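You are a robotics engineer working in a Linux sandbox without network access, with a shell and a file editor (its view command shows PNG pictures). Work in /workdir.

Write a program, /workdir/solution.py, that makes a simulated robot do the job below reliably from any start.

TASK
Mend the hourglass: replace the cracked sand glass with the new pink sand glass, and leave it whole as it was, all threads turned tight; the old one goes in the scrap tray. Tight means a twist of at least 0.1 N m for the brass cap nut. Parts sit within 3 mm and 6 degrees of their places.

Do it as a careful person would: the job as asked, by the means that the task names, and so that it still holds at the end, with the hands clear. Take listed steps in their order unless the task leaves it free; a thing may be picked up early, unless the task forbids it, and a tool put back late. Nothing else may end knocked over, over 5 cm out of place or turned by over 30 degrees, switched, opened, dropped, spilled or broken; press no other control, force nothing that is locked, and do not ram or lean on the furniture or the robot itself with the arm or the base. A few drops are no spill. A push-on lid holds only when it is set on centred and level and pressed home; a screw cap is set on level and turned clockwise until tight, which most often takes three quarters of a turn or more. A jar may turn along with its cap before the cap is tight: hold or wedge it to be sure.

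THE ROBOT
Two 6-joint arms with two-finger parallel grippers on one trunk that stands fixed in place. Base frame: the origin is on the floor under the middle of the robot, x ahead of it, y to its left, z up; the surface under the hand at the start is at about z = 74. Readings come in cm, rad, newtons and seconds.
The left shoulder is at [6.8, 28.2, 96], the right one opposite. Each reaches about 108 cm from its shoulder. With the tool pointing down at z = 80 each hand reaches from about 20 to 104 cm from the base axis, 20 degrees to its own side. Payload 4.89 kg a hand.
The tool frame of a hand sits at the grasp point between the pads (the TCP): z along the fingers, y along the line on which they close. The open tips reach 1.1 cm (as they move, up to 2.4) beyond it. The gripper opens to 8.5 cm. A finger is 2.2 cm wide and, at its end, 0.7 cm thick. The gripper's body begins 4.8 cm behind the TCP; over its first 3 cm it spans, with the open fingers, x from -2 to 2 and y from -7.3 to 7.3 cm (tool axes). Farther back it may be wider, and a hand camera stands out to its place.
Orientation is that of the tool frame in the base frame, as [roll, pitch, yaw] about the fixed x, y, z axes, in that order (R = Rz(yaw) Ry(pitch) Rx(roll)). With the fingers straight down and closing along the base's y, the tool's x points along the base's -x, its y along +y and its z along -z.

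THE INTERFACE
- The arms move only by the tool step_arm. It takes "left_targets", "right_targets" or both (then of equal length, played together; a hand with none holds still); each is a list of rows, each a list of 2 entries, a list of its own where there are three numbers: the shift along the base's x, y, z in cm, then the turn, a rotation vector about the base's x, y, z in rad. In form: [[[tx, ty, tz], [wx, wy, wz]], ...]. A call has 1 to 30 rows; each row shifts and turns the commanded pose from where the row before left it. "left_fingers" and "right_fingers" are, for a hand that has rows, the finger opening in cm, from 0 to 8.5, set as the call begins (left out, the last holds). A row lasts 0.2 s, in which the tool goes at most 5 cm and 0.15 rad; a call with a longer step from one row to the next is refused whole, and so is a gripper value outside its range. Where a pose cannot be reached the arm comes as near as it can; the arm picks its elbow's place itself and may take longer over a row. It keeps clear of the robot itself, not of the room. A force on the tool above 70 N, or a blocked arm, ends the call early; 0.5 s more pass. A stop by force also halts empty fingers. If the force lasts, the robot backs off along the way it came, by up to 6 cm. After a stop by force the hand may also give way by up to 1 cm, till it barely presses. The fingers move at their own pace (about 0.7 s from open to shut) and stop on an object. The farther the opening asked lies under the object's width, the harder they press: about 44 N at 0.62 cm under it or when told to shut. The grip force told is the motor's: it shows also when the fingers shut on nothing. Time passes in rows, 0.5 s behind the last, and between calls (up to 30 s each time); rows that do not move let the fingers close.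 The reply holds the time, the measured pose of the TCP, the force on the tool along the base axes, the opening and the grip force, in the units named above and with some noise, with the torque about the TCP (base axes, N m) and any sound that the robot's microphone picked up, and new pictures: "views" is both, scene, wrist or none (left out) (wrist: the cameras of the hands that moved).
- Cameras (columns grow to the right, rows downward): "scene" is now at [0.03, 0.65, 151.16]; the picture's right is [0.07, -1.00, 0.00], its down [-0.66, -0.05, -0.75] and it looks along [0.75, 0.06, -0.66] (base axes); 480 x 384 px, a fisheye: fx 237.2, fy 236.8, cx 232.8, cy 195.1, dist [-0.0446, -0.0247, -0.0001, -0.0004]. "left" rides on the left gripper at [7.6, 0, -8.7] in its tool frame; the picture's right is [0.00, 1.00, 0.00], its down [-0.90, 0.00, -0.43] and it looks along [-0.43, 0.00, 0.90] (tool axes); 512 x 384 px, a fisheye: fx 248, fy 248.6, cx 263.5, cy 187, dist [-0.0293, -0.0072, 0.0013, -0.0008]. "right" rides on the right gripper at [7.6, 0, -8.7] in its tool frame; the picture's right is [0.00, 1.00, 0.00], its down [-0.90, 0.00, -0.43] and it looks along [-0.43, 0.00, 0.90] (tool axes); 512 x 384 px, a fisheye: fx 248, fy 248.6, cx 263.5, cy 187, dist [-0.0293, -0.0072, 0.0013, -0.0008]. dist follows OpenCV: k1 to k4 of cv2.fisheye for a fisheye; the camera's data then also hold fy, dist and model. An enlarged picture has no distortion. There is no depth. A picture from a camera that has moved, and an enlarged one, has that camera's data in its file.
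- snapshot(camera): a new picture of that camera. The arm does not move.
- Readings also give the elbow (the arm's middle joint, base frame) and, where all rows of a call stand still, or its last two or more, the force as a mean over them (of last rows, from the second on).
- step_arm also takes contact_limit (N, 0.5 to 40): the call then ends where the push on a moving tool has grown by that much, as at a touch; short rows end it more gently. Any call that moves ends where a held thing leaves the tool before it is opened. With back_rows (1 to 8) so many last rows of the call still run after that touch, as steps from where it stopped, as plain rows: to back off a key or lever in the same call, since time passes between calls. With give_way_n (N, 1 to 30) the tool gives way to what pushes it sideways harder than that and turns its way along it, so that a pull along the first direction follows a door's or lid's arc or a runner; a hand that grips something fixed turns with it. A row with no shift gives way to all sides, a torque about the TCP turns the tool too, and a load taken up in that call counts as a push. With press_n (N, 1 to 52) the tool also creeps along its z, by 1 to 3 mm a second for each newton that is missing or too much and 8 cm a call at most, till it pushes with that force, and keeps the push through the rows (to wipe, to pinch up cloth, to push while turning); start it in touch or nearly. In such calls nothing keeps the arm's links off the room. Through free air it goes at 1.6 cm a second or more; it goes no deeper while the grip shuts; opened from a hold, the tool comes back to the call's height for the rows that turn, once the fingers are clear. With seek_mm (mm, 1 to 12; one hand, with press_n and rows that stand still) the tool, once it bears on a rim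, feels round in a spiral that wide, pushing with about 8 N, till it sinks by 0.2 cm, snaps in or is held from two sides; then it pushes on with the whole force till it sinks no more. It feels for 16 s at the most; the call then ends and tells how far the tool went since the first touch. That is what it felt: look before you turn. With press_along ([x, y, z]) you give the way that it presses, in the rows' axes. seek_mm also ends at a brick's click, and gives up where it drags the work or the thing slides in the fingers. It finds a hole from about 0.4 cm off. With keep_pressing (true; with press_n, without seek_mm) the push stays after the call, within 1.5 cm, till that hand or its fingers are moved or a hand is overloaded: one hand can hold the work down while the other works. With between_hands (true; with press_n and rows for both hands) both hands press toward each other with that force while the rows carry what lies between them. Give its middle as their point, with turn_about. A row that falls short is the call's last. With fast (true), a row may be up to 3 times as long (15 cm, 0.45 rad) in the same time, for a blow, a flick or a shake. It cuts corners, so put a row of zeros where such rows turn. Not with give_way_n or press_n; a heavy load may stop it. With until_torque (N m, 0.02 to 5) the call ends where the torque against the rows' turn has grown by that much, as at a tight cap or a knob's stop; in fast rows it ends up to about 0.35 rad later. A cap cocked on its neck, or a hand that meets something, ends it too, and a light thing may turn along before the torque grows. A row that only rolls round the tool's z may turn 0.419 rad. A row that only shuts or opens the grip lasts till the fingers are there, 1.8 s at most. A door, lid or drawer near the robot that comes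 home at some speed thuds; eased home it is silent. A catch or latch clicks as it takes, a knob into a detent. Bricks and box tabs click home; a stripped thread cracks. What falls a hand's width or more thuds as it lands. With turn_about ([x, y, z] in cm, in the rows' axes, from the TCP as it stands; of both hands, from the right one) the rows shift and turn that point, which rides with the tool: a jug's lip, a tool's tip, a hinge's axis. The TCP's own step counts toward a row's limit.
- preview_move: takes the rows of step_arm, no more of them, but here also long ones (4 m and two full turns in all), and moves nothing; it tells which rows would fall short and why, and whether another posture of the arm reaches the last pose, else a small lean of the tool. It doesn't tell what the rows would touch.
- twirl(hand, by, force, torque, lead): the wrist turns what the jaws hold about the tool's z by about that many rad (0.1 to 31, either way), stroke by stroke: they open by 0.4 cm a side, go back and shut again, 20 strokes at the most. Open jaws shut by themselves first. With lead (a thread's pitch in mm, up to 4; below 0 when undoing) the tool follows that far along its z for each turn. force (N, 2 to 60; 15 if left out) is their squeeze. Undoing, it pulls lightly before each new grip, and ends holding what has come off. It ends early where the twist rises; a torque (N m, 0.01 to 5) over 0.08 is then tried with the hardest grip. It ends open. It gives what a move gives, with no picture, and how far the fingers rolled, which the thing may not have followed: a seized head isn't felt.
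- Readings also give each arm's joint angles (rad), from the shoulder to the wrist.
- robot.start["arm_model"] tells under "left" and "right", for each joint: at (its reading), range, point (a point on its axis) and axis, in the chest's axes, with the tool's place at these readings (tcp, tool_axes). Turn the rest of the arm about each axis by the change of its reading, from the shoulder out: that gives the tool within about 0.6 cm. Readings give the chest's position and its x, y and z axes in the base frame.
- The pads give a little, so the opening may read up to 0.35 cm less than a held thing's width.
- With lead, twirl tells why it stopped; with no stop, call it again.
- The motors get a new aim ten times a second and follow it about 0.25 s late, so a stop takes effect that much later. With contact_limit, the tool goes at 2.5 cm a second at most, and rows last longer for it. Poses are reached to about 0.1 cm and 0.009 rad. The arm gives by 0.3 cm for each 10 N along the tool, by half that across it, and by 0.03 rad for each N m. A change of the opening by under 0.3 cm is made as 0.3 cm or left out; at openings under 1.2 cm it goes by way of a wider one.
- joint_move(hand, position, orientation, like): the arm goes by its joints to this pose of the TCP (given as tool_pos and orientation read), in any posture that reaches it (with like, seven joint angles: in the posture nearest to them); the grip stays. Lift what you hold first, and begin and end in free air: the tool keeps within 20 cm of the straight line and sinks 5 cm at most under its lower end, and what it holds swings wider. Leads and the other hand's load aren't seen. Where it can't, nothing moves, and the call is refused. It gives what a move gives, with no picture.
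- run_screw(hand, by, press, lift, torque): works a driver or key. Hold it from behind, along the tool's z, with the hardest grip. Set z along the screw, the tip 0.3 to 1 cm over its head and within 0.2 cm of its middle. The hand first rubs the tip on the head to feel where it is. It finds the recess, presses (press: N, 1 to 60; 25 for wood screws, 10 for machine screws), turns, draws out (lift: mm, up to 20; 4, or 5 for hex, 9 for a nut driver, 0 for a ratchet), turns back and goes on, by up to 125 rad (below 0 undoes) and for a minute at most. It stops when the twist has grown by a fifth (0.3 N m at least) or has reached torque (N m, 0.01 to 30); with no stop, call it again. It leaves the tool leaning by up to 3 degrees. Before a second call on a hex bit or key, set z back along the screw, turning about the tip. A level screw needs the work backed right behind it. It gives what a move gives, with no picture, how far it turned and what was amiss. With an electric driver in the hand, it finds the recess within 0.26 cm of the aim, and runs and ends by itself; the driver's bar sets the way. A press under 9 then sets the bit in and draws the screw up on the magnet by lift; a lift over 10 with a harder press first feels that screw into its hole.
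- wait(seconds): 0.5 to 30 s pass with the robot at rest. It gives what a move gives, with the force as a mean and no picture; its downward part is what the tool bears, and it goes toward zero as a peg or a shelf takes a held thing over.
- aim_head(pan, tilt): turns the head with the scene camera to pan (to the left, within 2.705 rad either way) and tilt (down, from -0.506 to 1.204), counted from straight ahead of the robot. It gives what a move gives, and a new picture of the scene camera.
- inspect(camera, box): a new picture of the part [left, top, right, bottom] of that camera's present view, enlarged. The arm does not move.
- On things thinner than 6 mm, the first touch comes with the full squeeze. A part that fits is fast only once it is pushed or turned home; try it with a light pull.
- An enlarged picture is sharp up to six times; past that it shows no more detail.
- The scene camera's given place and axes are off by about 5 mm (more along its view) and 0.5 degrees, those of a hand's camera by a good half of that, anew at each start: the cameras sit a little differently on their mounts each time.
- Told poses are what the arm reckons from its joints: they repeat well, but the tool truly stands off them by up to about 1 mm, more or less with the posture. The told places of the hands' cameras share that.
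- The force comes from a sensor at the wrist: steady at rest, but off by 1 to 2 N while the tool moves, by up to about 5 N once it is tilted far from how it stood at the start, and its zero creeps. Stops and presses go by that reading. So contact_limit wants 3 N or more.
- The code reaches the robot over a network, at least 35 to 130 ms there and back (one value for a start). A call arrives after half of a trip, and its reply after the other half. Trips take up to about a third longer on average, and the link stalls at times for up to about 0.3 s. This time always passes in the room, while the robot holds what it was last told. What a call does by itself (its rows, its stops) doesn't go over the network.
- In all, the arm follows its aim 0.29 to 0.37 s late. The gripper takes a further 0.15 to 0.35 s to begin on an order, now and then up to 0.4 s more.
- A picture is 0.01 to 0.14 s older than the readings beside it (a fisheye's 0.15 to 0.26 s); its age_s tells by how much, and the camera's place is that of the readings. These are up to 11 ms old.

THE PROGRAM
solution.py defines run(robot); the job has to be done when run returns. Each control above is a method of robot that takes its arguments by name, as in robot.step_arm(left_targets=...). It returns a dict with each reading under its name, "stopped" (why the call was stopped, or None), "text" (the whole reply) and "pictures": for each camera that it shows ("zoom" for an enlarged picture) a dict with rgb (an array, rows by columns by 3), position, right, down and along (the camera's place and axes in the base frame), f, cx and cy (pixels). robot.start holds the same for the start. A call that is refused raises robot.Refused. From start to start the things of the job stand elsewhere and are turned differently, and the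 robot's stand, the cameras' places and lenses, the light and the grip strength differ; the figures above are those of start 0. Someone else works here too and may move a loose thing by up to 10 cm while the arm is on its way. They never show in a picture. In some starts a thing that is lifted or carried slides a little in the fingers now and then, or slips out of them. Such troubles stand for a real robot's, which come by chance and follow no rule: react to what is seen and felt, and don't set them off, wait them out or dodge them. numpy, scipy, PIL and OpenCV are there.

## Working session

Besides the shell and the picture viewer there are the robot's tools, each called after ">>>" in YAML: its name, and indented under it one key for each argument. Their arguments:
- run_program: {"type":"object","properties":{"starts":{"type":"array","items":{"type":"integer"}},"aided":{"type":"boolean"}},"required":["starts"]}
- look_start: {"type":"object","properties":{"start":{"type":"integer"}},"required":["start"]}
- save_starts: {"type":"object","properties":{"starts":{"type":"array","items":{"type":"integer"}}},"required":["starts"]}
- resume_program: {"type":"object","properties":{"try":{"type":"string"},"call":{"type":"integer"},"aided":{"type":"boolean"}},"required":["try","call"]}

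Start 0 reads:
time_s: 0.0
left_tool_pos: [61.89, 31.87, 113.3]
left_orientation: [3.141, 0.0, 3.141]
left_contact_force: [0.0, 0.0, 0.0]
left_moment: [0.0, 0.0, 0.0]
left_grip_width: 8.52
left_grip_force: 0.1
left_joint angles: [-0.059, 0.141, 0.0, 1.445, 1.587, 1.571, -0.059]
left_elbow: [12.0, 41.69, 138.1]
right_tool_pos: [52.54, -19.59, 119.1]
right_orientation: [-3.142, 0.0, 3.14]
right_contact_force: [0.0, 0.0, 0.0]
right_moment: [0.0, 0.0, 0.0]
right_grip_width: 8.52
right_grip_force: 0.0
right_joint angles: [0.187, 0.023, 0.0, 1.424, 1.447, 1.571, 0.187]
right_elbow: [6.81, -41.09, 138.5]
chest position: [0.0, 0.01, 96.0]
chest axes: [[1.0, -0.0004, 0.0], [0.0004, 1.0, 0.0], [0.0, 0.0, 1.0]]
head pan, tilt: [0.075, 0.726]
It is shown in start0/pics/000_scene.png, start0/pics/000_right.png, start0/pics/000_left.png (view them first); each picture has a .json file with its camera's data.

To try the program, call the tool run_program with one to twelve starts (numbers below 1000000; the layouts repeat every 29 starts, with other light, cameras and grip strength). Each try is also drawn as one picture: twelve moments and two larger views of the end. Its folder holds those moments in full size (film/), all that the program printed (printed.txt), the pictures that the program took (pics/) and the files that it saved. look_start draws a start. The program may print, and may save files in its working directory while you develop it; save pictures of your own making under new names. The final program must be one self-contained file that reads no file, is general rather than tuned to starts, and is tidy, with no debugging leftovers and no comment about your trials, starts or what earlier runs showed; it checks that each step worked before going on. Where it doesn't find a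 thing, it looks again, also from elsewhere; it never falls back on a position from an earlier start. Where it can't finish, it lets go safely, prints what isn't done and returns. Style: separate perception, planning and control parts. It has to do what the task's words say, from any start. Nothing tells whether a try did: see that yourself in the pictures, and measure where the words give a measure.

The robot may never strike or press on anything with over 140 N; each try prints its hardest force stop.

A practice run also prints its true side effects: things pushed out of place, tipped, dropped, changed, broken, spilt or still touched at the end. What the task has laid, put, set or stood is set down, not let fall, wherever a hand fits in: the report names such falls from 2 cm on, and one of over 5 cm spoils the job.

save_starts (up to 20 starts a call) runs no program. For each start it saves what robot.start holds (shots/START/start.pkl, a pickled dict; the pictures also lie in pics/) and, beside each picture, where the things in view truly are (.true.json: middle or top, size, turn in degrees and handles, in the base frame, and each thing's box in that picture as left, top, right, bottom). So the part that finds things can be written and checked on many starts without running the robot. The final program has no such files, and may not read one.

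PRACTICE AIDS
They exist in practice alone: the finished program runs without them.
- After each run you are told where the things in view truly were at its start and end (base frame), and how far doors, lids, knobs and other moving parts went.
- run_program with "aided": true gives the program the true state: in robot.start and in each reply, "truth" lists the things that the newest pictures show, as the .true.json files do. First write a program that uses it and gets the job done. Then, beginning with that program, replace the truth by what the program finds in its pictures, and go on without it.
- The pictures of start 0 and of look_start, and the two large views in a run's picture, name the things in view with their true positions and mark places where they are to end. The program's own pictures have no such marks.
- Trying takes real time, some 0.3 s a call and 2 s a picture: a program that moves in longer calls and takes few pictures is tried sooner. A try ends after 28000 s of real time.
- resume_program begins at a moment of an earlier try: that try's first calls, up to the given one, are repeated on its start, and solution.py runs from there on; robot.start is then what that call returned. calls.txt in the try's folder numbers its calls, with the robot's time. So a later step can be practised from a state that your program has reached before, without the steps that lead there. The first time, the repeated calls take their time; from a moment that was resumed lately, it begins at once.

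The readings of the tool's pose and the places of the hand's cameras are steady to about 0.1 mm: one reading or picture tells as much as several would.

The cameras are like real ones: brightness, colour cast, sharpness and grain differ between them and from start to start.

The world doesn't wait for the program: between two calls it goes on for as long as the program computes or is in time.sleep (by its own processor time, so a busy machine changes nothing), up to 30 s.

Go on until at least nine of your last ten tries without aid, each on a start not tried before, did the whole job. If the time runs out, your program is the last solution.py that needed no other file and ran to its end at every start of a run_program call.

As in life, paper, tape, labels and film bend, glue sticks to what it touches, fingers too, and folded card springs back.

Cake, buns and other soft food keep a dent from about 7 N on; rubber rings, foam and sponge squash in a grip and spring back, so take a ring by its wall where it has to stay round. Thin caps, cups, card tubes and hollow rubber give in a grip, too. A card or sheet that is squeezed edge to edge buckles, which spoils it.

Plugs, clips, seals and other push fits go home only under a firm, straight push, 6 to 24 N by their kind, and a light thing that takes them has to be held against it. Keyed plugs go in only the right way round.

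```bash
cd /workdir; ls -laR . | head -50; cat start0/pics/*.json; nproc; free -g; python3 --version
```

```text
.:
total 16
drwxr-xr-x  4 agent agent 4096 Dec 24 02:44 .
drwxr-xr-x 22 root  root  4096 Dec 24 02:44 ..
drwxr-xr-x  2 agent agent 4096 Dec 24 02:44 pics
drwxr-xr-x  3 agent agent 4096 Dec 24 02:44 start0

./pics:
total 8
drwxr-xr-x 2 agent agent 4096 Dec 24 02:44 .
drwxr-xr-x 4 agent agent 4096 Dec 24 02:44 ..

./start0:
total 12
drwxr-xr-x 3 agent agent 4096 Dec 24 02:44 .
drwxr-xr-x 4 agent agent 4096 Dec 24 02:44 ..
drwxr-xr-x 2 agent agent 4096 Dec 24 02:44 pics

./start0/pics:
total 784
drwxr-xr-x 2 agent agent   4096 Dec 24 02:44 .
drwxr-xr-x 3 agent agent   4096 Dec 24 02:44 ..
-rw-r--r-- 1 agent agent    269 Jan  1  1970 000_left.json
-rw-r--r-- 1 agent agent 246849 Jan  1  1970 000_left.png
-rw-r--r-- 1 agent agent    269 Jan  1  1970 000_right.json
-rw-r--r-- 1 agent agent 265887 Jan  1  1970 000_right.png
-rw-r--r-- 1 agent agent    272 Jan  1  1970 000_scene.json
-rw-r--r-- 1 agent agent 263743 Jan  1  1970 000_scene.png
{"position": [54.32, 31.84, 121.92], "right": [0.0004, 1.0, 0.0], "down": [0.9027, -0.0003, 0.4305], "along": [0.4305, -0.0001, -0.9027], "f": 248.0, "cx": 263.5, "cy": 187.0, "fy": 248.6, "dist": [-0.0293, -0.0072, 0.0013, -0.0008], "model": "fisheye", "age_s": 0.221}{"position": [44.91, -19.56, 127.75], "right": [0.0009, 1.0, 0.0], "down": [0.9027, -0.0009, 0.4302], "along": [0.4302, -0.0004, -0.9027], "f": 248.0, "cx": 263.5, "cy": 187.0, "fy": 248.6, "dist": [-0.0293, -0.0072, 0.0013, -0.0008], "model": "fisheye", "age_s": 0.22}{"position": [0.03, 0.65, 151.16], "right": [0.075, -0.9972, 0.0], "down": [-0.6615, -0.0497, -0.7483], "along": [0.7462, 0.0561, -0.6634], "f": 237.2, "cx": 232.8, "cy": 195.1, "fy": 236.8, "dist": [-0.0446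, -0.0247, -0.0001, -0.0004], "model": "fisheye", "age_s": 0.225}2
               total        used        free      shared  buff/cache   available
Mem:               3           0           3           0           0           3
Swap:              0           0           0
Python 3.13.15
```

View /workdir/start0/pics/000_scene.png

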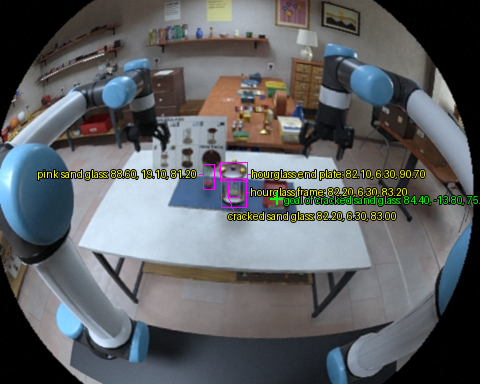

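View /workdir/start0/pics/000_right.png

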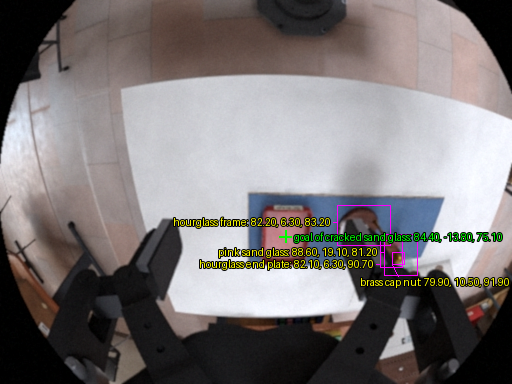

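View /workdir/start0/pics/000_left.png

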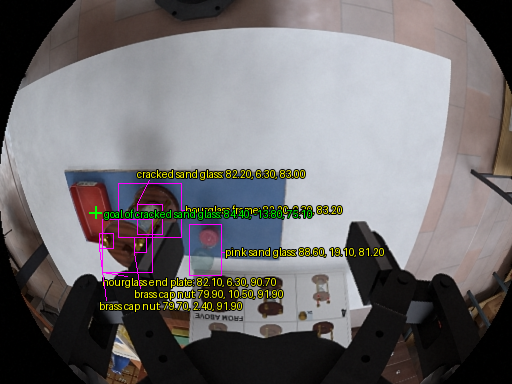

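>>> save_starts:
  starts: [0,1,2,3,4,5,6,7,8,9,10,11,12,13,14]

```text
shots/0: start.pkl, pics/000_scene.true.json, pics/000_right.true.json, pics/000_left.true.json
shots/1: start.pkl, pics/000_scene.true.json, pics/000_right.true.json, pics/000_left.true.json
shots/2: start.pkl, pics/000_scene.true.json, pics/000_right.true.json, pics/000_left.true.json
shots/3: start.pkl, pics/000_scene.true.json, pics/000_right.true.json, pics/000_left.true.json
shots/4: start.pkl, pics/000_scene.true.json, pics/000_right.true.json, pics/000_left.true.json
shots/5: start.pkl, pics/000_scene.true.json, pics/000_right.true.json, pics/000_left.true.json
shots/6: start.pkl, pics/000_scene.true.json, pics/000_right.true.json, pics/000_left.true.json
shots/7: start.pkl, pics/000_scene.true.json, pics/000_right.true.json, pics/000_left.true.json
shots/8: start.pkl, pics/000_scene.true.json, pics/000_right.true.json, pics/000_left.true.json
shots/9: start.pkl, pics/000_scene.true.json, pics/000_right.true.json, pics/000_left.true.json
shots/10: start.pkl, pics/000_scene.true.json, pics/000_right.true.json, pics/000_left.true.json
shots/11: start.pkl, pics/000_scene.true.json, pics/000_right.true.json, pics/000_left.true.json
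shots/12: start.pkl, pics/000_scene.true.json, pics/000_right.true.json, pics/000_left.true.json
shots/13: start.pkl, pics/000_scene.true.json, pics/000_right.true.json, pics/000_left.true.json
shots/14: start.pkl, pics/000_scene.true.json, pics/000_right.true.json, pics/000_left.true.json
```

>>> look_start:
  start: 1

```text
time_s: 0.0
left_tool_pos: [50.75, 23.7, 110.59]
left_orientation: [3.14, -0.002, 3.138]
left_contact_force: [0.0, 0.0, 0.0]
left_moment: [0.0, 0.0, 0.0]
left_grip_width: 8.53
left_grip_force: 0.2
left_joint angles: [0.108, -0.059, 0.0, 1.724, 1.663, 1.573, 0.105]
left_elbow: [3.39, 41.6, 138.41]
right_tool_pos: [51.72, -21.54, 117.19]
right_orientation: [3.14, 0.0, -3.141]
right_contact_force: [0.0, 0.0, 0.0]
right_moment: [0.0, 0.0, 0.0]
right_grip_width: 8.53
right_grip_force: 0.1
right_joint angles: [0.15, -0.019, 0.0, 1.517, 1.497, 1.571, 0.15]
right_elbow: [5.1, -41.4, 138.5]
chest position: [-0.0, -0.0, 96.01]
chest axes: [[1.0, -0.0004, 0.0], [0.0004, 1.0, 0.0], [0.0, 0.0, 1.0]]
head pan, tilt: [-0.021, 0.834]
pictures: runs/002_start1/pics/000_scene.png, runs/002_start1/pics/000_right.png, runs/002_start1/pics/000_left.png
```

```bash
cd /workdir; ls -R shots/0; cat shots/0/pics/*.true.json; python3 -c "
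import pickle
d=pickle.load(open('shots/0/start.pkl','rb'))
for k,v in d.items():
    if k=='pictures':
        for c,p in v.items(): print(c,{a:(b if a!='rgb' else b.shape) for a,b in p.items()})
    else: print(k,':',v)
"
```

```text
shots/0:
pics
start.pkl

shots/0/pics:
000_left.json
000_left.png
000_left.true.json
000_right.json
000_right.png
000_right.true.json
000_scene.json
000_scene.png
000_scene.true.json
{"time_s": 0.0, "things": [{"name": "hourglass frame", "centre": [82.2, 6.3, 83.2], "size": [12.0, 12.0, 17.0], "yaw": -92.0, "tilt": 0, "foot_top_z": [74.7, 91.7], "box": [118, 183, 181, 237]}, {"name": "pink sand glass", "centre": [88.6, 19.1, 81.2], "size": [4.9, 4.9, 13.1], "yaw": -92.0, "tilt": 0, "foot_top_z": [74.7, 87.8], "box": [189, 224, 221, 275]}, {"name": "hourglass end plate", "centre": [82.1, 6.3, 90.7], "size": [11.8, 12.0, 3.5], "yaw": -92.0, "tilt": 0, "foot_top_z": [89.0, 92.5], "box": [102, 219, 152, 272]}, {"name": "brass cap nut", "centre": [79.9, 10.5, 91.9], "size": [2.1, 2.1, 2.0], "yaw": -92.0, "tilt": 0, "foot_top_z": [90.9, 92.9], "box": [134, 237, 146, 252]}, {"name": "brass cap nut", "centre": [79.7, 2.4, 91.9], "size": [2.1, 2.1, 2.0], "yaw": -92.0, "tilt": 0, "foot_top_z": [90.9, 92.9], "box": [99, 233, 113, 248]}, {"name": "cracked sand glass", "centre": [82.2, 6.3, 83.0], "size": [4.9, 4.9, 13.1], "yaw": -92.0, "tilt": 0, "foot_top_z": [76.5, 89.6], "box": [137, 204, 162, 234]}, {"name": "scrap tray", "top": [84.4, -13.8, 75.1], "size": [11.2, 17.2], "yaw": -92.0}]}{"time_s": 0.0, "things": [{"name": "hourglass frame", "centre": [82.2, 6.3, 83.2], "size": [12.0, 12.0, 17.0], "yaw": -92.0, "tilt": 0, "foot_top_z": [74.7, 91.7], "box": [337, 205, 390, 245]}, {"name": "pink sand glass", "centre": [88.6, 19.1, 81.2], "size": [4.9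, 4.9, 13.1], "yaw": -92.0, "tilt": 0, "foot_top_z": [74.7, 87.8], "box": [384, 234, 417, 275]}, {"name": "hourglass end plate", "centre": [82.1, 6.3, 90.7], "size": [11.8, 12.0, 3.5], "yaw": -92.0, "tilt": 0, "foot_top_z": [89.0, 92.5], "box": [380, 240, 402, 267]}, {"name": "brass cap nut", "centre": [79.9, 10.5, 91.9], "size": [2.1, 2.1, 2.0], "yaw": -92.0, "tilt": 0, "foot_top_z": [90.9, 92.9], "box": [392, 252, 404, 264]}, {"name": "brass cap nut", "centre": [79.7, 2.4, 91.9], "size": [2.1, 2.1, 2.0], "yaw": -92.0, "tilt": 0, "foot_top_z": [90.9, 92.9]}, {"name": "cracked sand glass", "centre": [82.2, 6.3, 83.0], "size": [4.9, 4.9, 13.1], "yaw": -92.0, "tilt": 0, "foot_top_z": [76.5, 89.6]}, {"name": "scrap tray", "top": [84.4, -13.8, 75.1], "size": [11.2, 17.2], "yaw": -92.0}]}{"time_s": 0.0, "things": [{"name": "hourglass frame", "centre": [82.2, 6.3, 83.2], "size": [12.0, 12.0, 17.0], "yaw": -92.0, "tilt": 0, "foot_top_z": [74.7, 91.7], "box": [221, 178, 246, 207]}, {"name": "pink sand glass", "centre": [88.6, 19.1, 81.2], "size": [4.9, 4.9, 13.1], "yaw": -92.0, "tilt": 0, "foot_top_z": [74.7, 87.8], "box": [203, 164, 214, 189]}, {"name": "hourglass end plate", "centre": [82.1, 6.3, 90.7], "size": [11.8, 12.0, 3.5], "yaw": -92.0, "tilt": 0, "foot_top_z": [89.0, 92.5], "box": [220, 162, 247, 181]}, {"name": "brass cap nut", "centre": [79.9, 10.5, 91.9], "size": [2.1, 2.1, 2.0], "yaw": -92.0, "tilt": 0, "foot_top_z": [90.9, 92.9]}, {"name": "brass cap nut", "centre": [79.7, 2.4, 91.9], "size": [2.1, 2.1, 2.0], "yaw": -92.0, "tilt": 0, "foot_top_z": [90.9, 92.9]}, {"name": "cracked sand glass", "centre": [82.2, 6.3, 83.0], "size": [4.9, 4.9, 13.1], "yaw": -92.0, "tilt": 0, "foot_top_z": [76.5, 89.6], "box": [228, 181, 239, 197]}, {"name": "scrap tray", "top": [84.4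, -13.8, 75.1], "size": [11.2, 17.2], "yaw": -92.0}]}stopped : None
text : time_s: 0.0
left_tool_pos: [61.89, 31.87, 113.3]
left_orientation: [3.141, 0.0, 3.141]
left_contact_force: [0.0, 0.0, 0.0]
left_moment: [0.0, 0.0, 0.0]
left_grip_width: 8.52
left_grip_force: 0.1
left_joint angles: [-0.059, 0.141, 0.0, 1.445, 1.587, 1.571, -0.059]
left_elbow: [12.0, 41.69, 138.1]
right_tool_pos: [52.54, -19.59, 119.1]
right_orientation: [-3.142, 0.0, 3.14]
right_contact_force: [0.0, 0.0, 0.0]
right_moment: [0.0, 0.0, 0.0]
right_grip_width: 8.52
right_grip_force: 0.0
right_joint angles: [0.187, 0.023, 0.0, 1.424, 1.447, 1.571, 0.187]
right_elbow: [6.81, -41.09, 138.5]
chest position: [0.0, 0.01, 96.0]
chest axes: [[1.0, -0.0004, 0.0], [0.0004, 1.0, 0.0], [0.0, 0.0, 1.0]]
head pan, tilt: [0.075, 0.726]
time_s : 0.0
left_tool_pos : [61.89, 31.87, 113.3]
left_orientation : [3.141, 0.0, 3.141]
left_contact_force : [0.0, 0.0, 0.0]
left_moment : [0.0, 0.0, 0.0]
left_grip_width : 8.52
left_grip_force : 0.1
left_joint angles : [-0.059, 0.141, 0.0, 1.445, 1.587, 1.571, -0.059]
left_elbow : [12.0, 41.69, 138.1]
right_tool_pos : [52.54, -19.59, 119.1]
right_orientation : [-3.142, 0.0, 3.14]
right_contact_force : [0.0, 0.0, 0.0]
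right_moment : [0.0, 0.0, 0.0]
right_grip_width : 8.52
right_grip_force : 0.0
right_joint angles : [0.187, 0.023, 0.0, 1.424, 1.447, 1.571, 0.187]
right_elbow : [6.81, -41.09, 138.5]
chest position : [0.0, 0.01, 96.0]
chest axes : [[1.0, -0.0004, 0.0], [0.0004, 1.0, 0.0], [0.0, 0.0, 1.0]]
head pan, tilt : [0.075, 0.726]
scene {'position': array([3.0000e-02, 6.5000e-01, 1.5116e+02]), 'right': array([ 0.075 , -0.9972,  0.    ]), 'down': array([-0.6615, -0.0497, -0.7483]), 'along': array([ 0.7462,  0.0561, -0.6634]), 'f': 237.2, 'cx': 232.8, 'cy': 195.1, 'fy': 236.8, 'dist': array([-0.0446, -0.0247, -0.0001, -0.0004]), 'model': 'fisheye', 'age_s': 0.225, 'rgb': (384, 480, 3)}
right {'position': array([ 44.91, -19.56, 127.75]), 'right': array([9.e-04, 1.e+00, 0.e+00]), 'down': array([ 9.027e-01, -9.000e-04,  4.302e-01]), 'along': array([ 4.302e-01, -4.000e-04, -9.027e-01]), 'f': 248.0, 'cx': 263.5, 'cy': 187.0, 'fy': 248.6, 'dist': array([-0.0293, -0.0072,  0.0013, -0.0008]), 'model': 'fisheye', 'age_s': 0.22, 'rgb': (384, 512, 3)}
left {'position': array([ 54.32,  31.84, 121.92]), 'right': array([4.e-04, 1.e+00, 0.e+00]), 'down': array([ 9.027e-01, -3.000e-04,  4.305e-01]), 'along': array([ 4.305e-01, -1.000e-04, -9.027e-01]), 'f': 248.0, 'cx': 263.5, 'cy': 187.0, 'fy': 248.6, 'dist': array([-0.0293, -0.0072,  0.0013, -0.0008]), 'model': 'fisheye', 'age_s': 0.221, 'rgb': (384, 512, 3)}
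arm_model : {'left': {'at': [-0.05969, 0.1412, 0.0, 1.44426, 1.58598, 1.57045, -0.05986], 'range': [[-2.96706, 2.96706], [-1.65806, 1.95477], [0.0, 0.0], [0.03491, 2.86234], [-1.15192, 4.76475], [-2.96706, 2.96706], [-3.05433, 3.05433]], 'point': [[6.0, 42.0, 0.0], [6.82, 28.22, 0.0], [6.82, 28.22, 0.0], [12.01, 41.66, 42.08], [51.14, 43.99, 41.5], [51.9, 31.32, 41.5], [61.88, 31.91, 31.51]], 'axis': [[0.0, 0.0, -1.0], [-0.0596, 0.9982, 0.0], [0.0, 0.0, 0.0], [-0.0596, 0.9982, 0.0], [0.0596, -0.9982, 0.0], [0.9982, 0.0596, 0.0005], [-0.0005, 0.0004, 1.0]], 'slides': [False, False, False, False, False, False, False], 'tcp': [61.89, 31.9, 17.3], 'tool_axes': [[-1.0, 0.0002, -0.0005], [0.0002, 1.0, -0.0004], [0.0005, -0.0004, -1.0]]}, 'right': {'at': [0.18658, 0.02321, 0.0, 1.42419, 1.44723, 1.57115, 0.18745], 'range': [[-2.96706, 2.96706], [-1.65806, 1.95477], [0.0, 0.0], [0.03491, 2.86234], [-1.15192, 4.76475], [-2.96706, 2.96706], [-3.05433, 3.05433]], 'point': [[6.0, -42.0, 0.0], [3.44, -28.44, 0.0], [3.44, -28.44, 0.0], [6.84, -41.13, 42.49], [45.07, -33.91, 47.31], [42.71, -21.43, 47.31], [52.54, -19.58, 37.31]], 'axis': [[0.0, 0.0, 1.0], [-0.1856, 0.9826, 0.0], [0.0, 0.0, 0.0], [-0.1856, 0.9826, 0.0], [0.1856, -0.9826, 0.0], [-0.9826, -0.1856, 0.0002], [-0.0001, -0.0004, -1.0]], 'slides': [False, False, False, False, False, False, False], 'tcp': [52.54, -19.58, 23.11], 'tool_axes': [[-1.0, 0.0008, 0.0001], [0.0008, 1.0, -0.0004], [-0.0001, -0.0004, -1.0]]}}
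```

>>> save_starts:
  starts: [15,16,17,18,19,20,21,22,23,24,25,26,27,28]

```text
shots/15: start.pkl, pics/000_scene.true.json, pics/000_right.true.json, pics/000_left.true.json
shots/16: start.pkl, pics/000_scene.true.json, pics/000_right.true.json, pics/000_left.true.json
shots/17: start.pkl, pics/000_scene.true.json, pics/000_right.true.json, pics/000_left.true.json
shots/18: start.pkl, pics/000_scene.true.json, pics/000_right.true.json, pics/000_left.true.json
shots/19: start.pkl, pics/000_scene.true.json, pics/000_right.true.json, pics/000_left.true.json
shots/20: start.pkl, pics/000_scene.true.json, pics/000_right.true.json, pics/000_left.true.json
shots/21: start.pkl, pics/000_scene.true.json, pics/000_right.true.json, pics/000_left.true.json
shots/22: start.pkl, pics/000_scene.true.json, pics/000_right.true.json, pics/000_left.true.json
shots/23: start.pkl, pics/000_scene.true.json, pics/000_right.true.json, pics/000_left.true.json
shots/24: start.pkl, pics/000_scene.true.json, pics/000_right.true.json, pics/000_left.true.json
shots/25: start.pkl, pics/000_scene.true.json, pics/000_right.true.json, pics/000_left.true.json
shots/26: start.pkl, pics/000_scene.true.json, pics/000_right.true.json, pics/000_left.true.json
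shots/27: start.pkl, pics/000_scene.true.json, pics/000_right.true.json, pics/000_left.true.json
shots/28: start.pkl, pics/000_scene.true.json, pics/000_right.true.json, pics/000_left.true.json
```

```bash
cd /workdir; cat > /tmp/tr.py <<'E'
import json,pickle,glob
for s in range(29):
    d=pickle.load(open(f'shots/{s}/start.pkl','rb'))
    th={}
    for c in ('scene','left','right'):
        for t in json.load(open(f'shots/{s}/pics/000_{c}.true.json'))['things']:
            th[(t['name'],tuple(t.get('centre',t.get('top'))))]=t
    print(s,'L',d['left_tool_pos'],'R',d['right_tool_pos'],d['head pan, tilt'],d['chest position'])
    for k,t in th.items(): print('    ',k,t['size'],t['yaw'],t.get('foot_top_z'))
E
python3 /tmp/tr.py
```

```text
0 L [61.89, 31.87, 113.3] R [52.54, -19.59, 119.1] [0.075, 0.726] [0.0, 0.01, 96.0]
     ('hourglass frame', (82.2, 6.3, 83.2)) [12.0, 12.0, 17.0] -92.0 [74.7, 91.7]
     ('pink sand glass', (88.6, 19.1, 81.2)) [4.9, 4.9, 13.1] -92.0 [74.7, 87.8]
     ('hourglass end plate', (82.1, 6.3, 90.7)) [11.8, 12.0, 3.5] -92.0 [89.0, 92.5]
     ('brass cap nut', (79.9, 10.5, 91.9)) [2.1, 2.1, 2.0] -92.0 [90.9, 92.9]
     ('brass cap nut', (79.7, 2.4, 91.9)) [2.1, 2.1, 2.0] -92.0 [90.9, 92.9]
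     ('cracked sand glass', (82.2, 6.3, 83.0)) [4.9, 4.9, 13.1] -92.0 [76.5, 89.6]
     ('scrap tray', (84.4, -13.8, 75.1)) [11.2, 17.2] -92.0 None
1 L [50.75, 23.7, 110.59] R [51.72, -21.54, 117.19] [-0.021, 0.834] [-0.0, -0.0, 96.01]
     ('hourglass frame', (86.6, 10.3, 83.2)) [12.0, 12.0, 17.0] -89.0 [74.7, 91.7]
     ('pink sand glass', (92.3, 23.4, 81.2)) [4.9, 4.9, 13.1] -89.0 [74.7, 87.8]
     ('hourglass end plate', (86.6, 10.3, 90.7)) [11.8, 12.0, 3.5] -89.0 [89.0, 92.5]
     ('brass cap nut', (91.3, 10.4, 91.9)) [2.1, 2.1, 2.0] -89.0 [90.9, 92.9]
     ('brass cap nut', (84.2, 14.3, 91.9)) [2.1, 2.1, 2.0] -89.0 [90.9, 92.9]
     ('brass cap nut', (84.3, 6.2, 91.9)) [2.1, 2.1, 2.0] -89.0 [90.9, 92.9]
     ('cracked sand glass', (86.6, 10.3, 83.0)) [4.9, 4.9, 13.1] -89.0 [76.5, 89.6]
     ('scrap tray', (90.0, -9.6, 75.1)) [11.2, 17.2] -89.0 None
2 L [52.48, 19.73, 109.1] R [51.71, -21.64, 118.88] [0.021, 0.768] [-0.02, -0.01, 95.99]
     ('hourglass frame', (82.4, -3.0, 83.2)) [12.0, 12.0, 17.0] -93.0 [74.7, 91.7]
     ('pink sand glass', (89.0, 9.6, 81.2)) [4.9, 4.9, 13.1] -93.0 [74.7, 87.8]
     ('hourglass end plate', (82.4, -3.0, 90.7)) [11.8, 12.0, 3.5] -93.0 [89.0, 92.5]
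     ('brass cap nut', (87.1, -3.3, 91.9)) [2.1, 2.1, 2.0] -93.0 [90.9, 92.9]
     ('brass cap nut', (79.8, -7.0, 91.9)) [2.1, 2.1, 2.0] -93.0 [90.9, 92.9]
     ('cracked sand glass', (82.4, -3.0, 83.0)) [4.9, 4.9, 13.1] -93.0 [76.5, 89.6]
     ('scrap tray', (84.3, -23.1, 75.1)) [11.2, 17.2] -93.0 None
3 L [51.36, 22.5, 112.37] R [54.22, -14.24, 110.11] [-0.358, 0.735] [-0.02, 0.01, 96.0]
     ('hourglass frame', (86.8, 8.9, 83.2)) [12.0, 12.0, 17.0] -88.0 [74.7, 91.7]
     ('pink sand glass', (92.5, 22.0, 81.2)) [4.9, 4.9, 13.1] -88.0 [74.7, 87.8]
     ('hourglass end plate', (86.8, 8.9, 90.7)) [11.8, 12.0, 3.5] -88.0 [89.0, 92.5]
     ('brass cap nut', (91.5, 9.0, 91.9)) [2.1, 2.1, 2.0] -88.0 [90.9, 92.9]
     ('brass cap nut', (84.4, 12.9, 91.9)) [2.1, 2.1, 2.0] -88.0 [90.9, 92.9]
     ('brass cap nut', (84.6, 4.7, 91.9)) [2.1, 2.1, 2.0] -88.0 [90.9, 92.9]
     ('cracked sand glass', (86.8, 8.9, 83.0)) [4.9, 4.9, 13.1] -88.0 [76.5, 89.6]
     ('scrap tray', (90.4, -11.0, 75.1)) [11.2, 17.2] -88.0 None
4 L [52.34, 28.19, 112.18] R [51.96, -21.02, 115.3] [-0.08, 0.723] [-0.0, 0.01, 96.02]
     ('hourglass frame', (87.1, 6.9, 83.2)) [12.0, 12.0, 17.0] -91.0 [74.7, 91.7]
     ('pink sand glass', (93.2, 19.8, 81.2)) [4.9, 4.9, 13.1] -91.0 [74.7, 87.8]
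     ('hourglass end plate', (87.1, 6.9, 90.7)) [11.8, 12.0, 3.5] -91.0 [89.0, 92.5]
     ('brass cap nut', (91.8, 6.8, 91.9)) [2.1, 2.1, 2.0] -91.0 [90.9, 92.9]
     ('brass cap nut', (84.8, 11.0, 91.9)) [2.1, 2.1, 2.0] -91.0 [90.9, 92.9]
     ('cracked sand glass', (87.1, 6.9, 83.0)) [4.9, 4.9, 13.1] -91.0 [76.5, 89.6]
     ('scrap tray', (89.9, -13.1, 75.1)) [11.2, 17.2] -91.0 None
5 L [50.61, 24.16, 116.79] R [59.65, -22.81, 111.6] [0.009, 0.691] [-0.0, 0.01, 96.02]
     ('hourglass frame', (81.5, 6.7, 83.2)) [12.0, 12.0, 17.0] -90.0 [74.7, 91.7]
     ('pink sand glass', (87.4, 19.7, 81.2)) [4.9, 4.9, 13.1] -90.0 [74.7, 87.8]
     ('hourglass end plate', (81.5, 6.7, 90.7)) [11.8, 12.0, 3.5] -90.0 [89.0, 92.5]
     ('brass cap nut', (86.2, 6.7, 91.9)) [2.1, 2.1, 2.0] -90.0 [90.9, 92.9]
     ('brass cap nut', (79.1, 10.7, 91.9)) [2.1, 2.1, 2.0] -90.0 [90.9, 92.9]
     ('brass cap nut', (79.2, 2.6, 91.9)) [2.1, 2.1, 2.0] -90.0 [90.9, 92.9]
     ('cracked sand glass', (81.5, 6.7, 83.0)) [4.9, 4.9, 13.1] -90.0 [76.5, 89.6]
     ('scrap tray', (84.6, -13.3, 75.1)) [11.2, 17.2] -90.0 None
     ('scrap tray', (84.6, -13.3, 76.2)) [12.0, 18.0, 3.0] -90.0 [74.7, 77.7]
6 L [55.44, 27.59, 112.79] R [46.16, -11.0, 118.48] [0.087, 0.7] [-0.0, 0.0, 96.01]
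     ('hourglass frame', (81.2, 9.8, 83.2)) [12.0, 12.0, 17.0] -89.0 [74.7, 91.7]
     ('pink sand glass', (87.1, 22.8, 81.2)) [4.9, 4.9, 13.1] -89.0 [74.7, 87.8]
     ('hourglass end plate', (81.2, 9.8, 90.7)) [11.8, 12.0, 3.5] -89.0 [89.0, 92.5]
     ('brass cap nut', (85.9, 9.8, 91.9)) [2.1, 2.1, 2.0] -89.0 [90.9, 92.9]
     ('brass cap nut', (78.8, 13.8, 91.9)) [2.1, 2.1, 2.0] -89.0 [90.9, 92.9]
     ('brass cap nut', (78.9, 5.7, 91.9)) [2.1, 2.1, 2.0] -89.0 [90.9, 92.9]
     ('cracked sand glass', (81.2, 9.8, 83.0)) [4.9, 4.9, 13.1] -89.0 [76.5, 89.6]
     ('scrap tray', (84.5, -10.2, 75.1)) [11.2, 17.2] -89.0 None
7 L [52.05, 20.87, 113.27] R [48.87, -27.5, 117.82] [0.113, 0.848] [-0.0, -0.01, 96.0]
     ('hourglass frame', (81.5, -0.4, 83.2)) [12.0, 12.0, 17.0] -89.0 [74.7, 91.7]
     ('pink sand glass', (87.2, 12.7, 81.2)) [4.9, 4.9, 13.1] -89.0 [74.7, 87.8]
     ('hourglass end plate', (81.5, -0.4, 90.7)) [11.8, 12.0, 3.5] -89.0 [89.0, 92.5]
     ('cracked sand glass', (81.5, -0.4, 83.0)) [4.9, 4.9, 13.1] -89.0 [76.5, 89.6]
     ('scrap tray', (84.9, -20.4, 75.1)) [11.2, 17.2] -89.0 None
8 L [54.83, 25.84, 110.82] R [46.25, -10.59, 117.65] [0.012, 0.709] [0.0, -0.02, 96.0]
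     ('hourglass frame', (82.0, 13.8, 83.2)) [12.0, 12.0, 17.0] -88.0 [74.7, 91.7]
     ('pink sand glass', (87.5, 27.0, 81.2)) [4.9, 4.9, 13.1] -88.0 [74.7, 87.8]
     ('hourglass end plate', (82.0, 13.8, 90.7)) [11.8, 12.0, 3.5] -88.0 [89.0, 92.5]
     ('brass cap nut', (86.7, 14.0, 91.9)) [2.1, 2.1, 2.0] -88.0 [90.9, 92.9]
     ('brass cap nut', (79.5, 17.8, 91.9)) [2.1, 2.1, 2.0] -88.0 [90.9, 92.9]
     ('brass cap nut', (79.8, 9.7, 91.9)) [2.1, 2.1, 2.0] -88.0 [90.9, 92.9]
     ('cracked sand glass', (82.0, 13.8, 83.0)) [4.9, 4.9, 13.1] -88.0 [76.5, 89.6]
     ('scrap tray', (85.6, -6.1, 75.1)) [11.2, 17.2] -88.0 None
9 L [65.1, 39.09, 112.16] R [51.16, -22.92, 117.0] [0.251, 0.93] [-0.0, -0.02, 96.0]
     ('hourglass frame', (82.4, 6.7, 83.2)) [12.0, 12.0, 17.0] -91.0 [74.7, 91.7]
     ('pink sand glass', (88.6, 19.6, 81.2)) [4.9, 4.9, 13.1] -91.0 [74.7, 87.8]
     ('hourglass end plate', (82.4, 6.7, 90.7)) [11.8, 12.0, 3.5] -91.0 [89.0, 92.5]
     ('brass cap nut', (87.1, 6.6, 91.9)) [2.1, 2.1, 2.0] -91.0 [90.9, 92.9]
     ('brass cap nut', (80.1, 10.8, 91.9)) [2.1, 2.1, 2.0] -91.0 [90.9, 92.9]
     ('brass cap nut', (80.0, 2.7, 91.9)) [2.1, 2.1, 2.0] -91.0 [90.9, 92.9]
     ('cracked sand glass', (82.4, 6.7, 83.0)) [4.9, 4.9, 13.1] -91.0 [76.5, 89.6]
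     ('scrap tray', (85.1, -13.3, 75.1)) [11.2, 17.2] -91.0 None
10 L [53.85, 26.91, 112.77] R [52.0, -20.9, 114.89] [0.469, 0.826] [-0.0, 0.0, 96.0]
     ('hourglass frame', (86.5, 10.4, 83.2)) [12.0, 12.0, 17.0] -91.0 [74.7, 91.7]
     ('pink sand glass', (92.8, 23.3, 81.2)) [4.9, 4.9, 13.1] -91.0 [74.7, 87.8]
     ('hourglass end plate', (86.5, 10.4, 90.7)) [11.8, 12.0, 3.5] -91.0 [89.0, 92.5]
     ('brass cap nut', (91.2, 10.3, 91.9)) [2.1, 2.1, 2.0] -91.0 [90.9, 92.9]
     ('brass cap nut', (84.3, 14.6, 91.9)) [2.1, 2.1, 2.0] -91.0 [90.9, 92.9]
     ('cracked sand glass', (86.5, 10.4, 83.0)) [4.9, 4.9, 13.1] -91.0 [76.5, 89.6]
     ('scrap tray', (89.0, -9.6, 75.1)) [11.2, 17.2] -91.0 None
11 L [53.28, 17.32, 117.63] R [58.37, -34.29, 115.42] [-0.089, 0.866] [-0.0, 0.02, 96.0]
     ('hourglass frame', (81.3, -2.9, 83.2)) [12.0, 12.0, 17.0] -92.0 [74.7, 91.7]
     ('pink sand glass', (87.6, 10.0, 81.2)) [4.9, 4.9, 13.1] -92.0 [74.7, 87.8]
     ('hourglass end plate', (81.2, -2.9, 90.7)) [11.8, 12.0, 3.5] -92.0 [89.0, 92.5]
     ('brass cap nut', (86.0, -3.0, 91.9)) [2.1, 2.1, 2.0] -92.0 [90.9, 92.9]
     ('brass cap nut', (79.0, 1.3, 91.9)) [2.1, 2.1, 2.0] -92.0 [90.9, 92.9]
     ('brass cap nut', (78.8, -6.9, 91.9)) [2.1, 2.1, 2.0] -92.0 [90.9, 92.9]
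     ('cracked sand glass', (81.3, -2.9, 83.0)) [4.9, 4.9, 13.1] -92.0 [76.5, 89.6]
     ('scrap tray', (83.7, -22.9, 75.1)) [11.2, 17.2] -92.0 None
12 L [64.75, 27.31, 109.39] R [56.06, -26.02, 118.72] [-0.169, 0.744] [0.01, -0.02, 95.99]
     ('hourglass frame', (82.5, -1.7, 83.2)) [12.0, 12.0, 17.0] -88.0 [74.7, 91.7]
     ('pink sand glass', (87.9, 11.6, 81.2)) [4.9, 4.9, 13.1] -88.0 [74.7, 87.8]
     ('hourglass end plate', (82.5, -1.7, 90.7)) [11.8, 12.0, 3.5] -88.0 [89.0, 92.5]
     ('brass cap nut', (87.2, -1.5, 91.9)) [2.1, 2.1, 2.0] -88.0 [90.9, 92.9]
     ('brass cap nut', (80.0, 2.3, 91.9)) [2.1, 2.1, 2.0] -88.0 [90.9, 92.9]
     ('brass cap nut', (80.3, -5.8, 91.9)) [2.1, 2.1, 2.0] -88.0 [90.9, 92.9]
     ('cracked sand glass', (82.5, -1.7, 83.0)) [4.9, 4.9, 13.1] -88.0 [76.5, 89.6]
     ('scrap tray', (86.3, -21.5, 75.1)) [11.2, 17.2] -88.0 None
13 L [55.81, 28.16, 115.86] R [52.92, -18.52, 118.63] [0.365, 0.632] [-0.01, -0.0, 96.02]
     ('hourglass frame', (80.7, 5.6, 83.2)) [12.0, 12.0, 17.0] -90.0 [74.7, 91.7]
     ('pink sand glass', (86.7, 18.6, 81.2)) [4.9, 4.9, 13.1] -90.0 [74.7, 87.8]
     ('hourglass end plate', (80.7, 5.6, 90.7)) [11.8, 12.0, 3.5] -90.0 [89.0, 92.5]
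     ('brass cap nut', (78.3, 9.7, 91.9)) [2.1, 2.1, 2.0] -90.0 [90.9, 92.9]
     ('brass cap nut', (78.3, 1.5, 91.9)) [2.1, 2.1, 2.0] -90.0 [90.9, 92.9]
     ('cracked sand glass', (80.7, 5.6, 83.0)) [4.9, 4.9, 13.1] -90.0 [76.5, 89.6]
     ('scrap tray', (83.7, -14.4, 75.1)) [11.2, 17.2] -90.0 None
14 L [60.84, 32.8, 110.07] R [52.42, -19.78, 108.24] [-0.152, 0.768] [-0.01, -0.01, 96.0]
     ('hourglass frame', (82.5, 9.9, 83.2)) [12.0, 12.0, 17.0] -87.0 [74.7, 91.7]
     ('pink sand glass', (87.9, 23.2, 81.2)) [4.9, 4.9, 13.1] -87.0 [74.7, 87.8]
     ('hourglass end plate', (82.5, 9.9, 90.7)) [11.8, 12.0, 3.5] -87.0 [89.0, 92.5]
     ('brass cap nut', (80.3, 5.8, 91.9)) [2.1, 2.1, 2.0] -87.0 [90.9, 92.9]
     ('cracked sand glass', (82.5, 9.9, 83.0)) [4.9, 4.9, 13.1] -87.0 [76.5, 89.6]
     ('scrap tray', (86.4, -9.9, 75.1)) [11.2, 17.2] -87.0 None
15 L [51.33, 22.48, 110.8] R [53.15, -17.8, 115.41] [0.047, 0.702] [-0.0, 0.01, 96.02]
     ('hourglass frame', (82.2, 5.9, 83.2)) [12.0, 12.0, 17.0] -90.0 [74.7, 91.7]
     ('pink sand glass', (88.2, 18.9, 81.2)) [4.9, 4.9, 13.1] -90.0 [74.7, 87.8]
     ('hourglass end plate', (82.2, 5.9, 90.7)) [11.8, 12.0, 3.5] -90.0 [89.0, 92.5]
     ('brass cap nut', (86.9, 5.9, 91.9)) [2.1, 2.1, 2.0] -90.0 [90.9, 92.9]
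     ('brass cap nut', (79.9, 10.0, 91.9)) [2.1, 2.1, 2.0] -90.0 [90.9, 92.9]
     ('cracked sand glass', (82.2, 5.9, 83.0)) [4.9, 4.9, 13.1] -90.0 [76.5, 89.6]
     ('scrap tray', (85.2, -14.1, 75.1)) [11.2, 17.2] -90.0 None
16 L [47.67, 29.48, 112.08] R [58.4, -16.37, 111.99] [0.12, 0.716] [0.01, 0.0, 95.99]
     ('hourglass frame', (81.7, 11.0, 83.2)) [12.0, 12.0, 17.0] -89.0 [74.7, 91.7]
     ('pink sand glass', (87.5, 24.1, 81.2)) [4.9, 4.9, 13.1] -89.0 [74.7, 87.8]
     ('hourglass end plate', (81.7, 11.0, 90.7)) [11.8, 12.0, 3.5] -89.0 [89.0, 92.5]
     ('brass cap nut', (86.4, 11.1, 91.9)) [2.1, 2.1, 2.0] -89.0 [90.9, 92.9]
     ('brass cap nut', (79.3, 15.1, 91.9)) [2.1, 2.1, 2.0] -89.0 [90.9, 92.9]
     ('brass cap nut', (79.4, 6.9, 91.9)) [2.1, 2.1, 2.0] -89.0 [90.9, 92.9]
     ('cracked sand glass', (81.7, 11.0, 83.0)) [4.9, 4.9, 13.1] -89.0 [76.5, 89.6]
     ('scrap tray', (84.9, -8.9, 75.1)) [11.2, 17.2] -89.0 None
17 L [50.7, 23.89, 108.34] R [53.67, -16.2, 118.08] [0.052, 0.674] [0.01, -0.01, 96.0]
     ('hourglass frame', (85.9, 9.6, 83.2)) [12.0, 12.0, 17.0] -91.0 [74.7, 91.7]
     ('pink sand glass', (92.0, 22.6, 81.2)) [4.9, 4.9, 13.1] -91.0 [74.7, 87.8]
     ('hourglass end plate', (85.9, 9.6, 90.7)) [11.8, 12.0, 3.5] -91.0 [89.0, 92.5]
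     ('brass cap nut', (90.6, 9.6, 91.9)) [2.1, 2.1, 2.0] -91.0 [90.9, 92.9]
     ('brass cap nut', (83.6, 13.7, 91.9)) [2.1, 2.1, 2.0] -91.0 [90.9, 92.9]
     ('brass cap nut', (83.5, 5.6, 91.9)) [2.1, 2.1, 2.0] -91.0 [90.9, 92.9]
     ('cracked sand glass', (85.9, 9.6, 83.0)) [4.9, 4.9, 13.1] -91.0 [76.5, 89.6]
     ('scrap tray', (88.7, -10.4, 75.1)) [11.2, 17.2] -91.0 None
18 L [53.0, 18.19, 118.76] R [63.72, -38.0, 110.98] [-0.567, 0.529] [-0.0, 0.03, 96.01]
     ('hourglass frame', (80.5, -4.0, 83.2)) [12.0, 12.0, 17.0] -90.0 [74.7, 91.7]
     ('pink sand glass', (86.5, 9.0, 81.2)) [4.9, 4.9, 13.1] -90.0 [74.7, 87.8]
     ('hourglass end plate', (80.5, -4.0, 90.7)) [11.8, 12.0, 3.5] -90.0 [89.0, 92.5]
     ('brass cap nut', (85.2, -4.0, 91.9)) [2.1, 2.1, 2.0] -90.0 [90.9, 92.9]
     ('brass cap nut', (78.1, 0.0, 91.9)) [2.1, 2.1, 2.0] -90.0 [90.9, 92.9]
     ('brass cap nut', (78.1, -8.1, 91.9)) [2.1, 2.1, 2.0] -90.0 [90.9, 92.9]
     ('cracked sand glass', (80.5, -4.0, 83.0)) [4.9, 4.9, 13.1] -90.0 [76.5, 89.6]
     ('scrap tray', (83.5, -24.0, 75.1)) [11.2, 17.2] -90.0 None
     ('scrap tray', (83.5, -24.0, 76.2)) [12.0, 18.0, 3.0] -90.0 [74.7, 77.7]
19 L [48.66, 27.87, 118.18] R [59.72, -24.74, 110.08] [0.061, 0.726] [-0.01, 0.01, 96.0]
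     ('hourglass frame', (82.3, 5.9, 83.2)) [12.0, 12.0, 17.0] -94.0 [74.7, 91.7]
     ('pink sand glass', (89.1, 18.5, 81.2)) [4.9, 4.9, 13.1] -94.0 [74.7, 87.8]
     ('hourglass end plate', (82.3, 5.9, 90.7)) [11.8, 12.0, 3.5] -94.0 [89.0, 92.5]
     ('brass cap nut', (87.0, 5.6, 91.9)) [2.1, 2.1, 2.0] -94.0 [90.9, 92.9]
     ('brass cap nut', (80.2, 10.1, 91.9)) [2.1, 2.1, 2.0] -94.0 [90.9, 92.9]
     ('brass cap nut', (79.7, 2.0, 91.9)) [2.1, 2.1, 2.0] -94.0 [90.9, 92.9]
     ('cracked sand glass', (82.3, 5.9, 83.0)) [4.9, 4.9, 13.1] -94.0 [76.5, 89.6]
     ('scrap tray', (84.0, -14.3, 75.1)) [11.2, 17.2] -94.0 None
     ('scrap tray', (84.0, -14.3, 76.2)) [12.0, 18.0, 3.0] -94.0 [74.7, 77.7]
20 L [58.13, 22.53, 116.0] R [54.58, -24.69, 110.65] [0.101, 0.726] [-0.01, 0.01, 96.0]
     ('hourglass frame', (80.5, 6.0, 83.2)) [12.0, 12.0, 17.0] -90.0 [74.7, 91.7]
     ('pink sand glass', (86.5, 19.0, 81.2)) [4.9, 4.9, 13.1] -90.0 [74.7, 87.8]
     ('hourglass end plate', (80.5, 6.0, 90.7)) [11.8, 12.0, 3.5] -90.0 [89.0, 92.5]
     ('brass cap nut', (78.2, 10.0, 91.9)) [2.1, 2.1, 2.0] -90.0 [90.9, 92.9]
     ('brass cap nut', (78.2, 1.9, 91.9)) [2.1, 2.1, 2.0] -90.0 [90.9, 92.9]
     ('cracked sand glass', (80.5, 6.0, 83.0)) [4.9, 4.9, 13.1] -90.0 [76.5, 89.6]
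     ('scrap tray', (83.5, -14.0, 75.1)) [11.2, 17.2] -90.0 None
21 L [60.63, 31.8, 115.46] R [57.06, -17.14, 112.63] [0.134, 0.695] [-0.01, 0.01, 96.0]
     ('hourglass frame', (86.7, 10.0, 83.2)) [12.0, 12.0, 17.0] -90.0 [74.7, 91.7]
     ('pink sand glass', (92.7, 23.1, 81.2)) [4.9, 4.9, 13.1] -90.0 [74.7, 87.8]
     ('hourglass end plate', (86.7, 10.0, 90.7)) [11.8, 12.0, 3.5] -90.0 [89.0, 92.5]
     ('brass cap nut', (84.4, 14.1, 91.9)) [2.1, 2.1, 2.0] -90.0 [90.9, 92.9]
     ('brass cap nut', (84.4, 6.0, 91.9)) [2.1, 2.1, 2.0] -90.0 [90.9, 92.9]
     ('cracked sand glass', (86.7, 10.0, 83.0)) [4.9, 4.9, 13.1] -90.0 [76.5, 89.6]
     ('scrap tray', (89.8, -9.9, 75.1)) [11.2, 17.2] -90.0 None
22 L [51.38, 22.43, 116.78] R [53.31, -17.35, 117.27] [-0.051, 0.71] [-0.03, 0.0, 96.01]
     ('hourglass frame', (82.4, 9.7, 83.2)) [12.0, 12.0, 17.0] -89.0 [74.7, 91.7]
     ('pink sand glass', (88.2, 22.8, 81.2)) [4.9, 4.9, 13.1] -89.0 [74.7, 87.8]
     ('hourglass end plate', (82.4, 9.7, 90.7)) [11.8, 12.0, 3.5] -89.0 [89.0, 92.5]
     ('brass cap nut', (87.1, 9.8, 91.9)) [2.1, 2.1, 2.0] -89.0 [90.9, 92.9]
     ('brass cap nut', (80.0, 13.8, 91.9)) [2.1, 2.1, 2.0] -89.0 [90.9, 92.9]
     ('brass cap nut', (80.1, 5.6, 91.9)) [2.1, 2.1, 2.0] -89.0 [90.9, 92.9]
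     ('cracked sand glass', (82.4, 9.7, 83.0)) [4.9, 4.9, 13.1] -89.0 [76.5, 89.6]
     ('scrap tray', (85.6, -10.2, 75.1)) [11.2, 17.2] -89.0 None
23 L [59.09, 31.57, 111.51] R [58.93, -21.4, 110.55] [-0.204, 0.913] [-0.0, -0.0, 95.98]
     ('hourglass frame', (87.1, 10.2, 83.2)) [12.0, 12.0, 17.0] -92.0 [74.7, 91.7]
     ('pink sand glass', (93.6, 23.0, 81.2)) [4.9, 4.9, 13.1] -92.0 [74.7, 87.8]
     ('hourglass end plate', (87.1, 10.2, 90.7)) [11.8, 12.0, 3.5] -92.0 [89.0, 92.5]
     ('brass cap nut', (84.9, 14.4, 91.9)) [2.1, 2.1, 2.0] -92.0 [90.9, 92.9]
     ('cracked sand glass', (87.1, 10.2, 83.0)) [4.9, 4.9, 13.1] -92.0 [76.5, 89.6]
     ('scrap tray', (89.3, -9.9, 75.1)) [11.2, 17.2] -92.0 None
24 L [59.56, 22.93, 111.66] R [52.47, -19.74, 112.81] [-0.119, 0.703] [-0.01, 0.0, 95.99]
     ('hourglass frame', (80.5, 1.0, 83.2)) [12.0, 12.0, 17.0] -90.0 [74.7, 91.7]
     ('pink sand glass', (86.5, 14.0, 81.2)) [4.9, 4.9, 13.1] -90.0 [74.7, 87.8]
     ('hourglass end plate', (80.5, 1.0, 90.7)) [11.8, 12.0, 3.5] -90.0 [89.0, 92.5]
     ('brass cap nut', (78.1, -3.1, 91.9)) [2.1, 2.1, 2.0] -90.0 [90.9, 92.9]
     ('cracked sand glass', (80.5, 1.0, 83.0)) [4.9, 4.9, 13.1] -90.0 [76.5, 89.6]
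     ('scrap tray', (83.5, -19.0, 75.1)) [11.2, 17.2] -90.0 None
25 L [53.05, 29.4, 116.07] R [61.39, -16.31, 108.2] [-0.093, 0.827] [0.01, -0.0, 96.01]
     ('hourglass frame', (81.7, 6.1, 83.2)) [12.0, 12.0, 17.0] -89.0 [74.7, 91.7]
     ('pink sand glass', (87.6, 19.2, 81.2)) [4.9, 4.9, 13.1] -89.0 [74.7, 87.8]
     ('hourglass end plate', (81.7, 6.1, 90.7)) [11.8, 12.0, 3.5] -89.0 [89.0, 92.5]
     ('brass cap nut', (79.3, 10.2, 91.9)) [2.1, 2.1, 2.0] -89.0 [90.9, 92.9]
     ('brass cap nut', (79.4, 2.0, 91.9)) [2.1, 2.1, 2.0] -89.0 [90.9, 92.9]
     ('cracked sand glass', (81.7, 6.1, 83.0)) [4.9, 4.9, 13.1] -89.0 [76.5, 89.6]
     ('scrap tray', (85.0, -13.8, 75.1)) [11.2, 17.2] -89.0 None
     ('scrap tray', (85.0, -13.8, 76.2)) [12.0, 18.0, 3.0] -89.0 [74.7, 77.7]
26 L [58.94, 28.11, 117.22] R [52.81, -18.93, 116.53] [0.056, 0.668] [-0.0, -0.0, 96.02]
     ('hourglass frame', (86.9, 15.2, 83.2)) [12.0, 12.0, 17.0] -91.0 [74.7, 91.7]
     ('pink sand glass', (93.2, 28.0, 81.2)) [4.9, 4.9, 13.1] -91.0 [74.7, 87.8]
     ('hourglass end plate', (86.9, 15.2, 90.7)) [11.8, 12.0, 3.5] -91.0 [89.0, 92.5]
     ('brass cap nut', (91.6, 15.0, 91.9)) [2.1, 2.1, 2.0] -91.0 [90.9, 92.9]
     ('brass cap nut', (84.7, 19.3, 91.9)) [2.1, 2.1, 2.0] -91.0 [90.9, 92.9]
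     ('brass cap nut', (84.5, 11.1, 91.9)) [2.1, 2.1, 2.0] -91.0 [90.9, 92.9]
     ('cracked sand glass', (86.9, 15.2, 83.0)) [4.9, 4.9, 13.1] -91.0 [76.5, 89.6]
     ('scrap tray', (89.5, -4.9, 75.1)) [11.2, 17.2] -91.0 None
27 L [53.11, 27.54, 117.86] R [53.4, -16.99, 110.92] [0.384, 0.33] [0.01, -0.01, 96.0]
     ('hourglass frame', (80.5, 6.0, 83.2)) [12.0, 12.0, 17.0] -90.0 [74.7, 91.7]
     ('pink sand glass', (86.5, 19.0, 81.2)) [4.9, 4.9, 13.1] -90.0 [74.7, 87.8]
     ('hourglass end plate', (80.5, 6.0, 90.7)) [11.8, 12.0, 3.5] -90.0 [89.0, 92.5]
     ('cracked sand glass', (80.5, 6.0, 83.0)) [4.9, 4.9, 13.1] -90.0 [76.5, 89.6]
     ('scrap tray', (83.5, -14.0, 75.1)) [11.2, 17.2] -90.0 None
28 L [46.66, 8.74, 118.12] R [53.07, -32.25, 111.04] [-0.061, 0.689] [-0.02, -0.0, 96.01]
     ('hourglass frame', (81.6, -7.0, 83.2)) [12.0, 12.0, 17.0] -91.0 [74.7, 91.7]
     ('pink sand glass', (88.0, 5.8, 81.2)) [4.9, 4.9, 13.1] -91.0 [74.7, 87.8]
     ('hourglass end plate', (81.6, -7.0, 90.7)) [11.8, 12.0, 3.5] -91.0 [89.0, 92.5]
     ('brass cap nut', (86.3, -7.1, 91.9)) [2.1, 2.1, 2.0] -91.0 [90.9, 92.9]
     ('brass cap nut', (79.4, -2.9, 91.9)) [2.1, 2.1, 2.0] -91.0 [90.9, 92.9]
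     ('cracked sand glass', (81.6, -7.0, 83.0)) [4.9, 4.9, 13.1] -91.0 [76.5, 89.6]
     ('scrap tray', (84.2, -27.1, 75.1)) [11.2, 17.2] -91.0 None
```

```bash
cd /workdir; cat > solution.py <<'E'
import numpy as np
from PIL import Image
def run(robot):
    s=robot.start
    print(s.get('truth'))
    r=robot.aim_head(pan=0.15,tilt=0.68)
    for i,b in enumerate([[150,110,290,222],[200,150,280,214],[160,115,240,179]]):
        r=robot.inspect(camera='scene',box=b)
        print(r['text'])
        print({k:(v if k!='rgb' else v.shape) for k,v in r['pictures']['zoom'].items()})
    r=robot.inspect(camera='left',box=[180,250,360,384])
    r=robot.inspect(camera='left',box=[60,160,240,295])
    print({k:(v if k!='rgb' else v.shape) for k,v in r['pictures']['zoom'].items()})
    print(r.keys())
E
```

```text
(no output)
```

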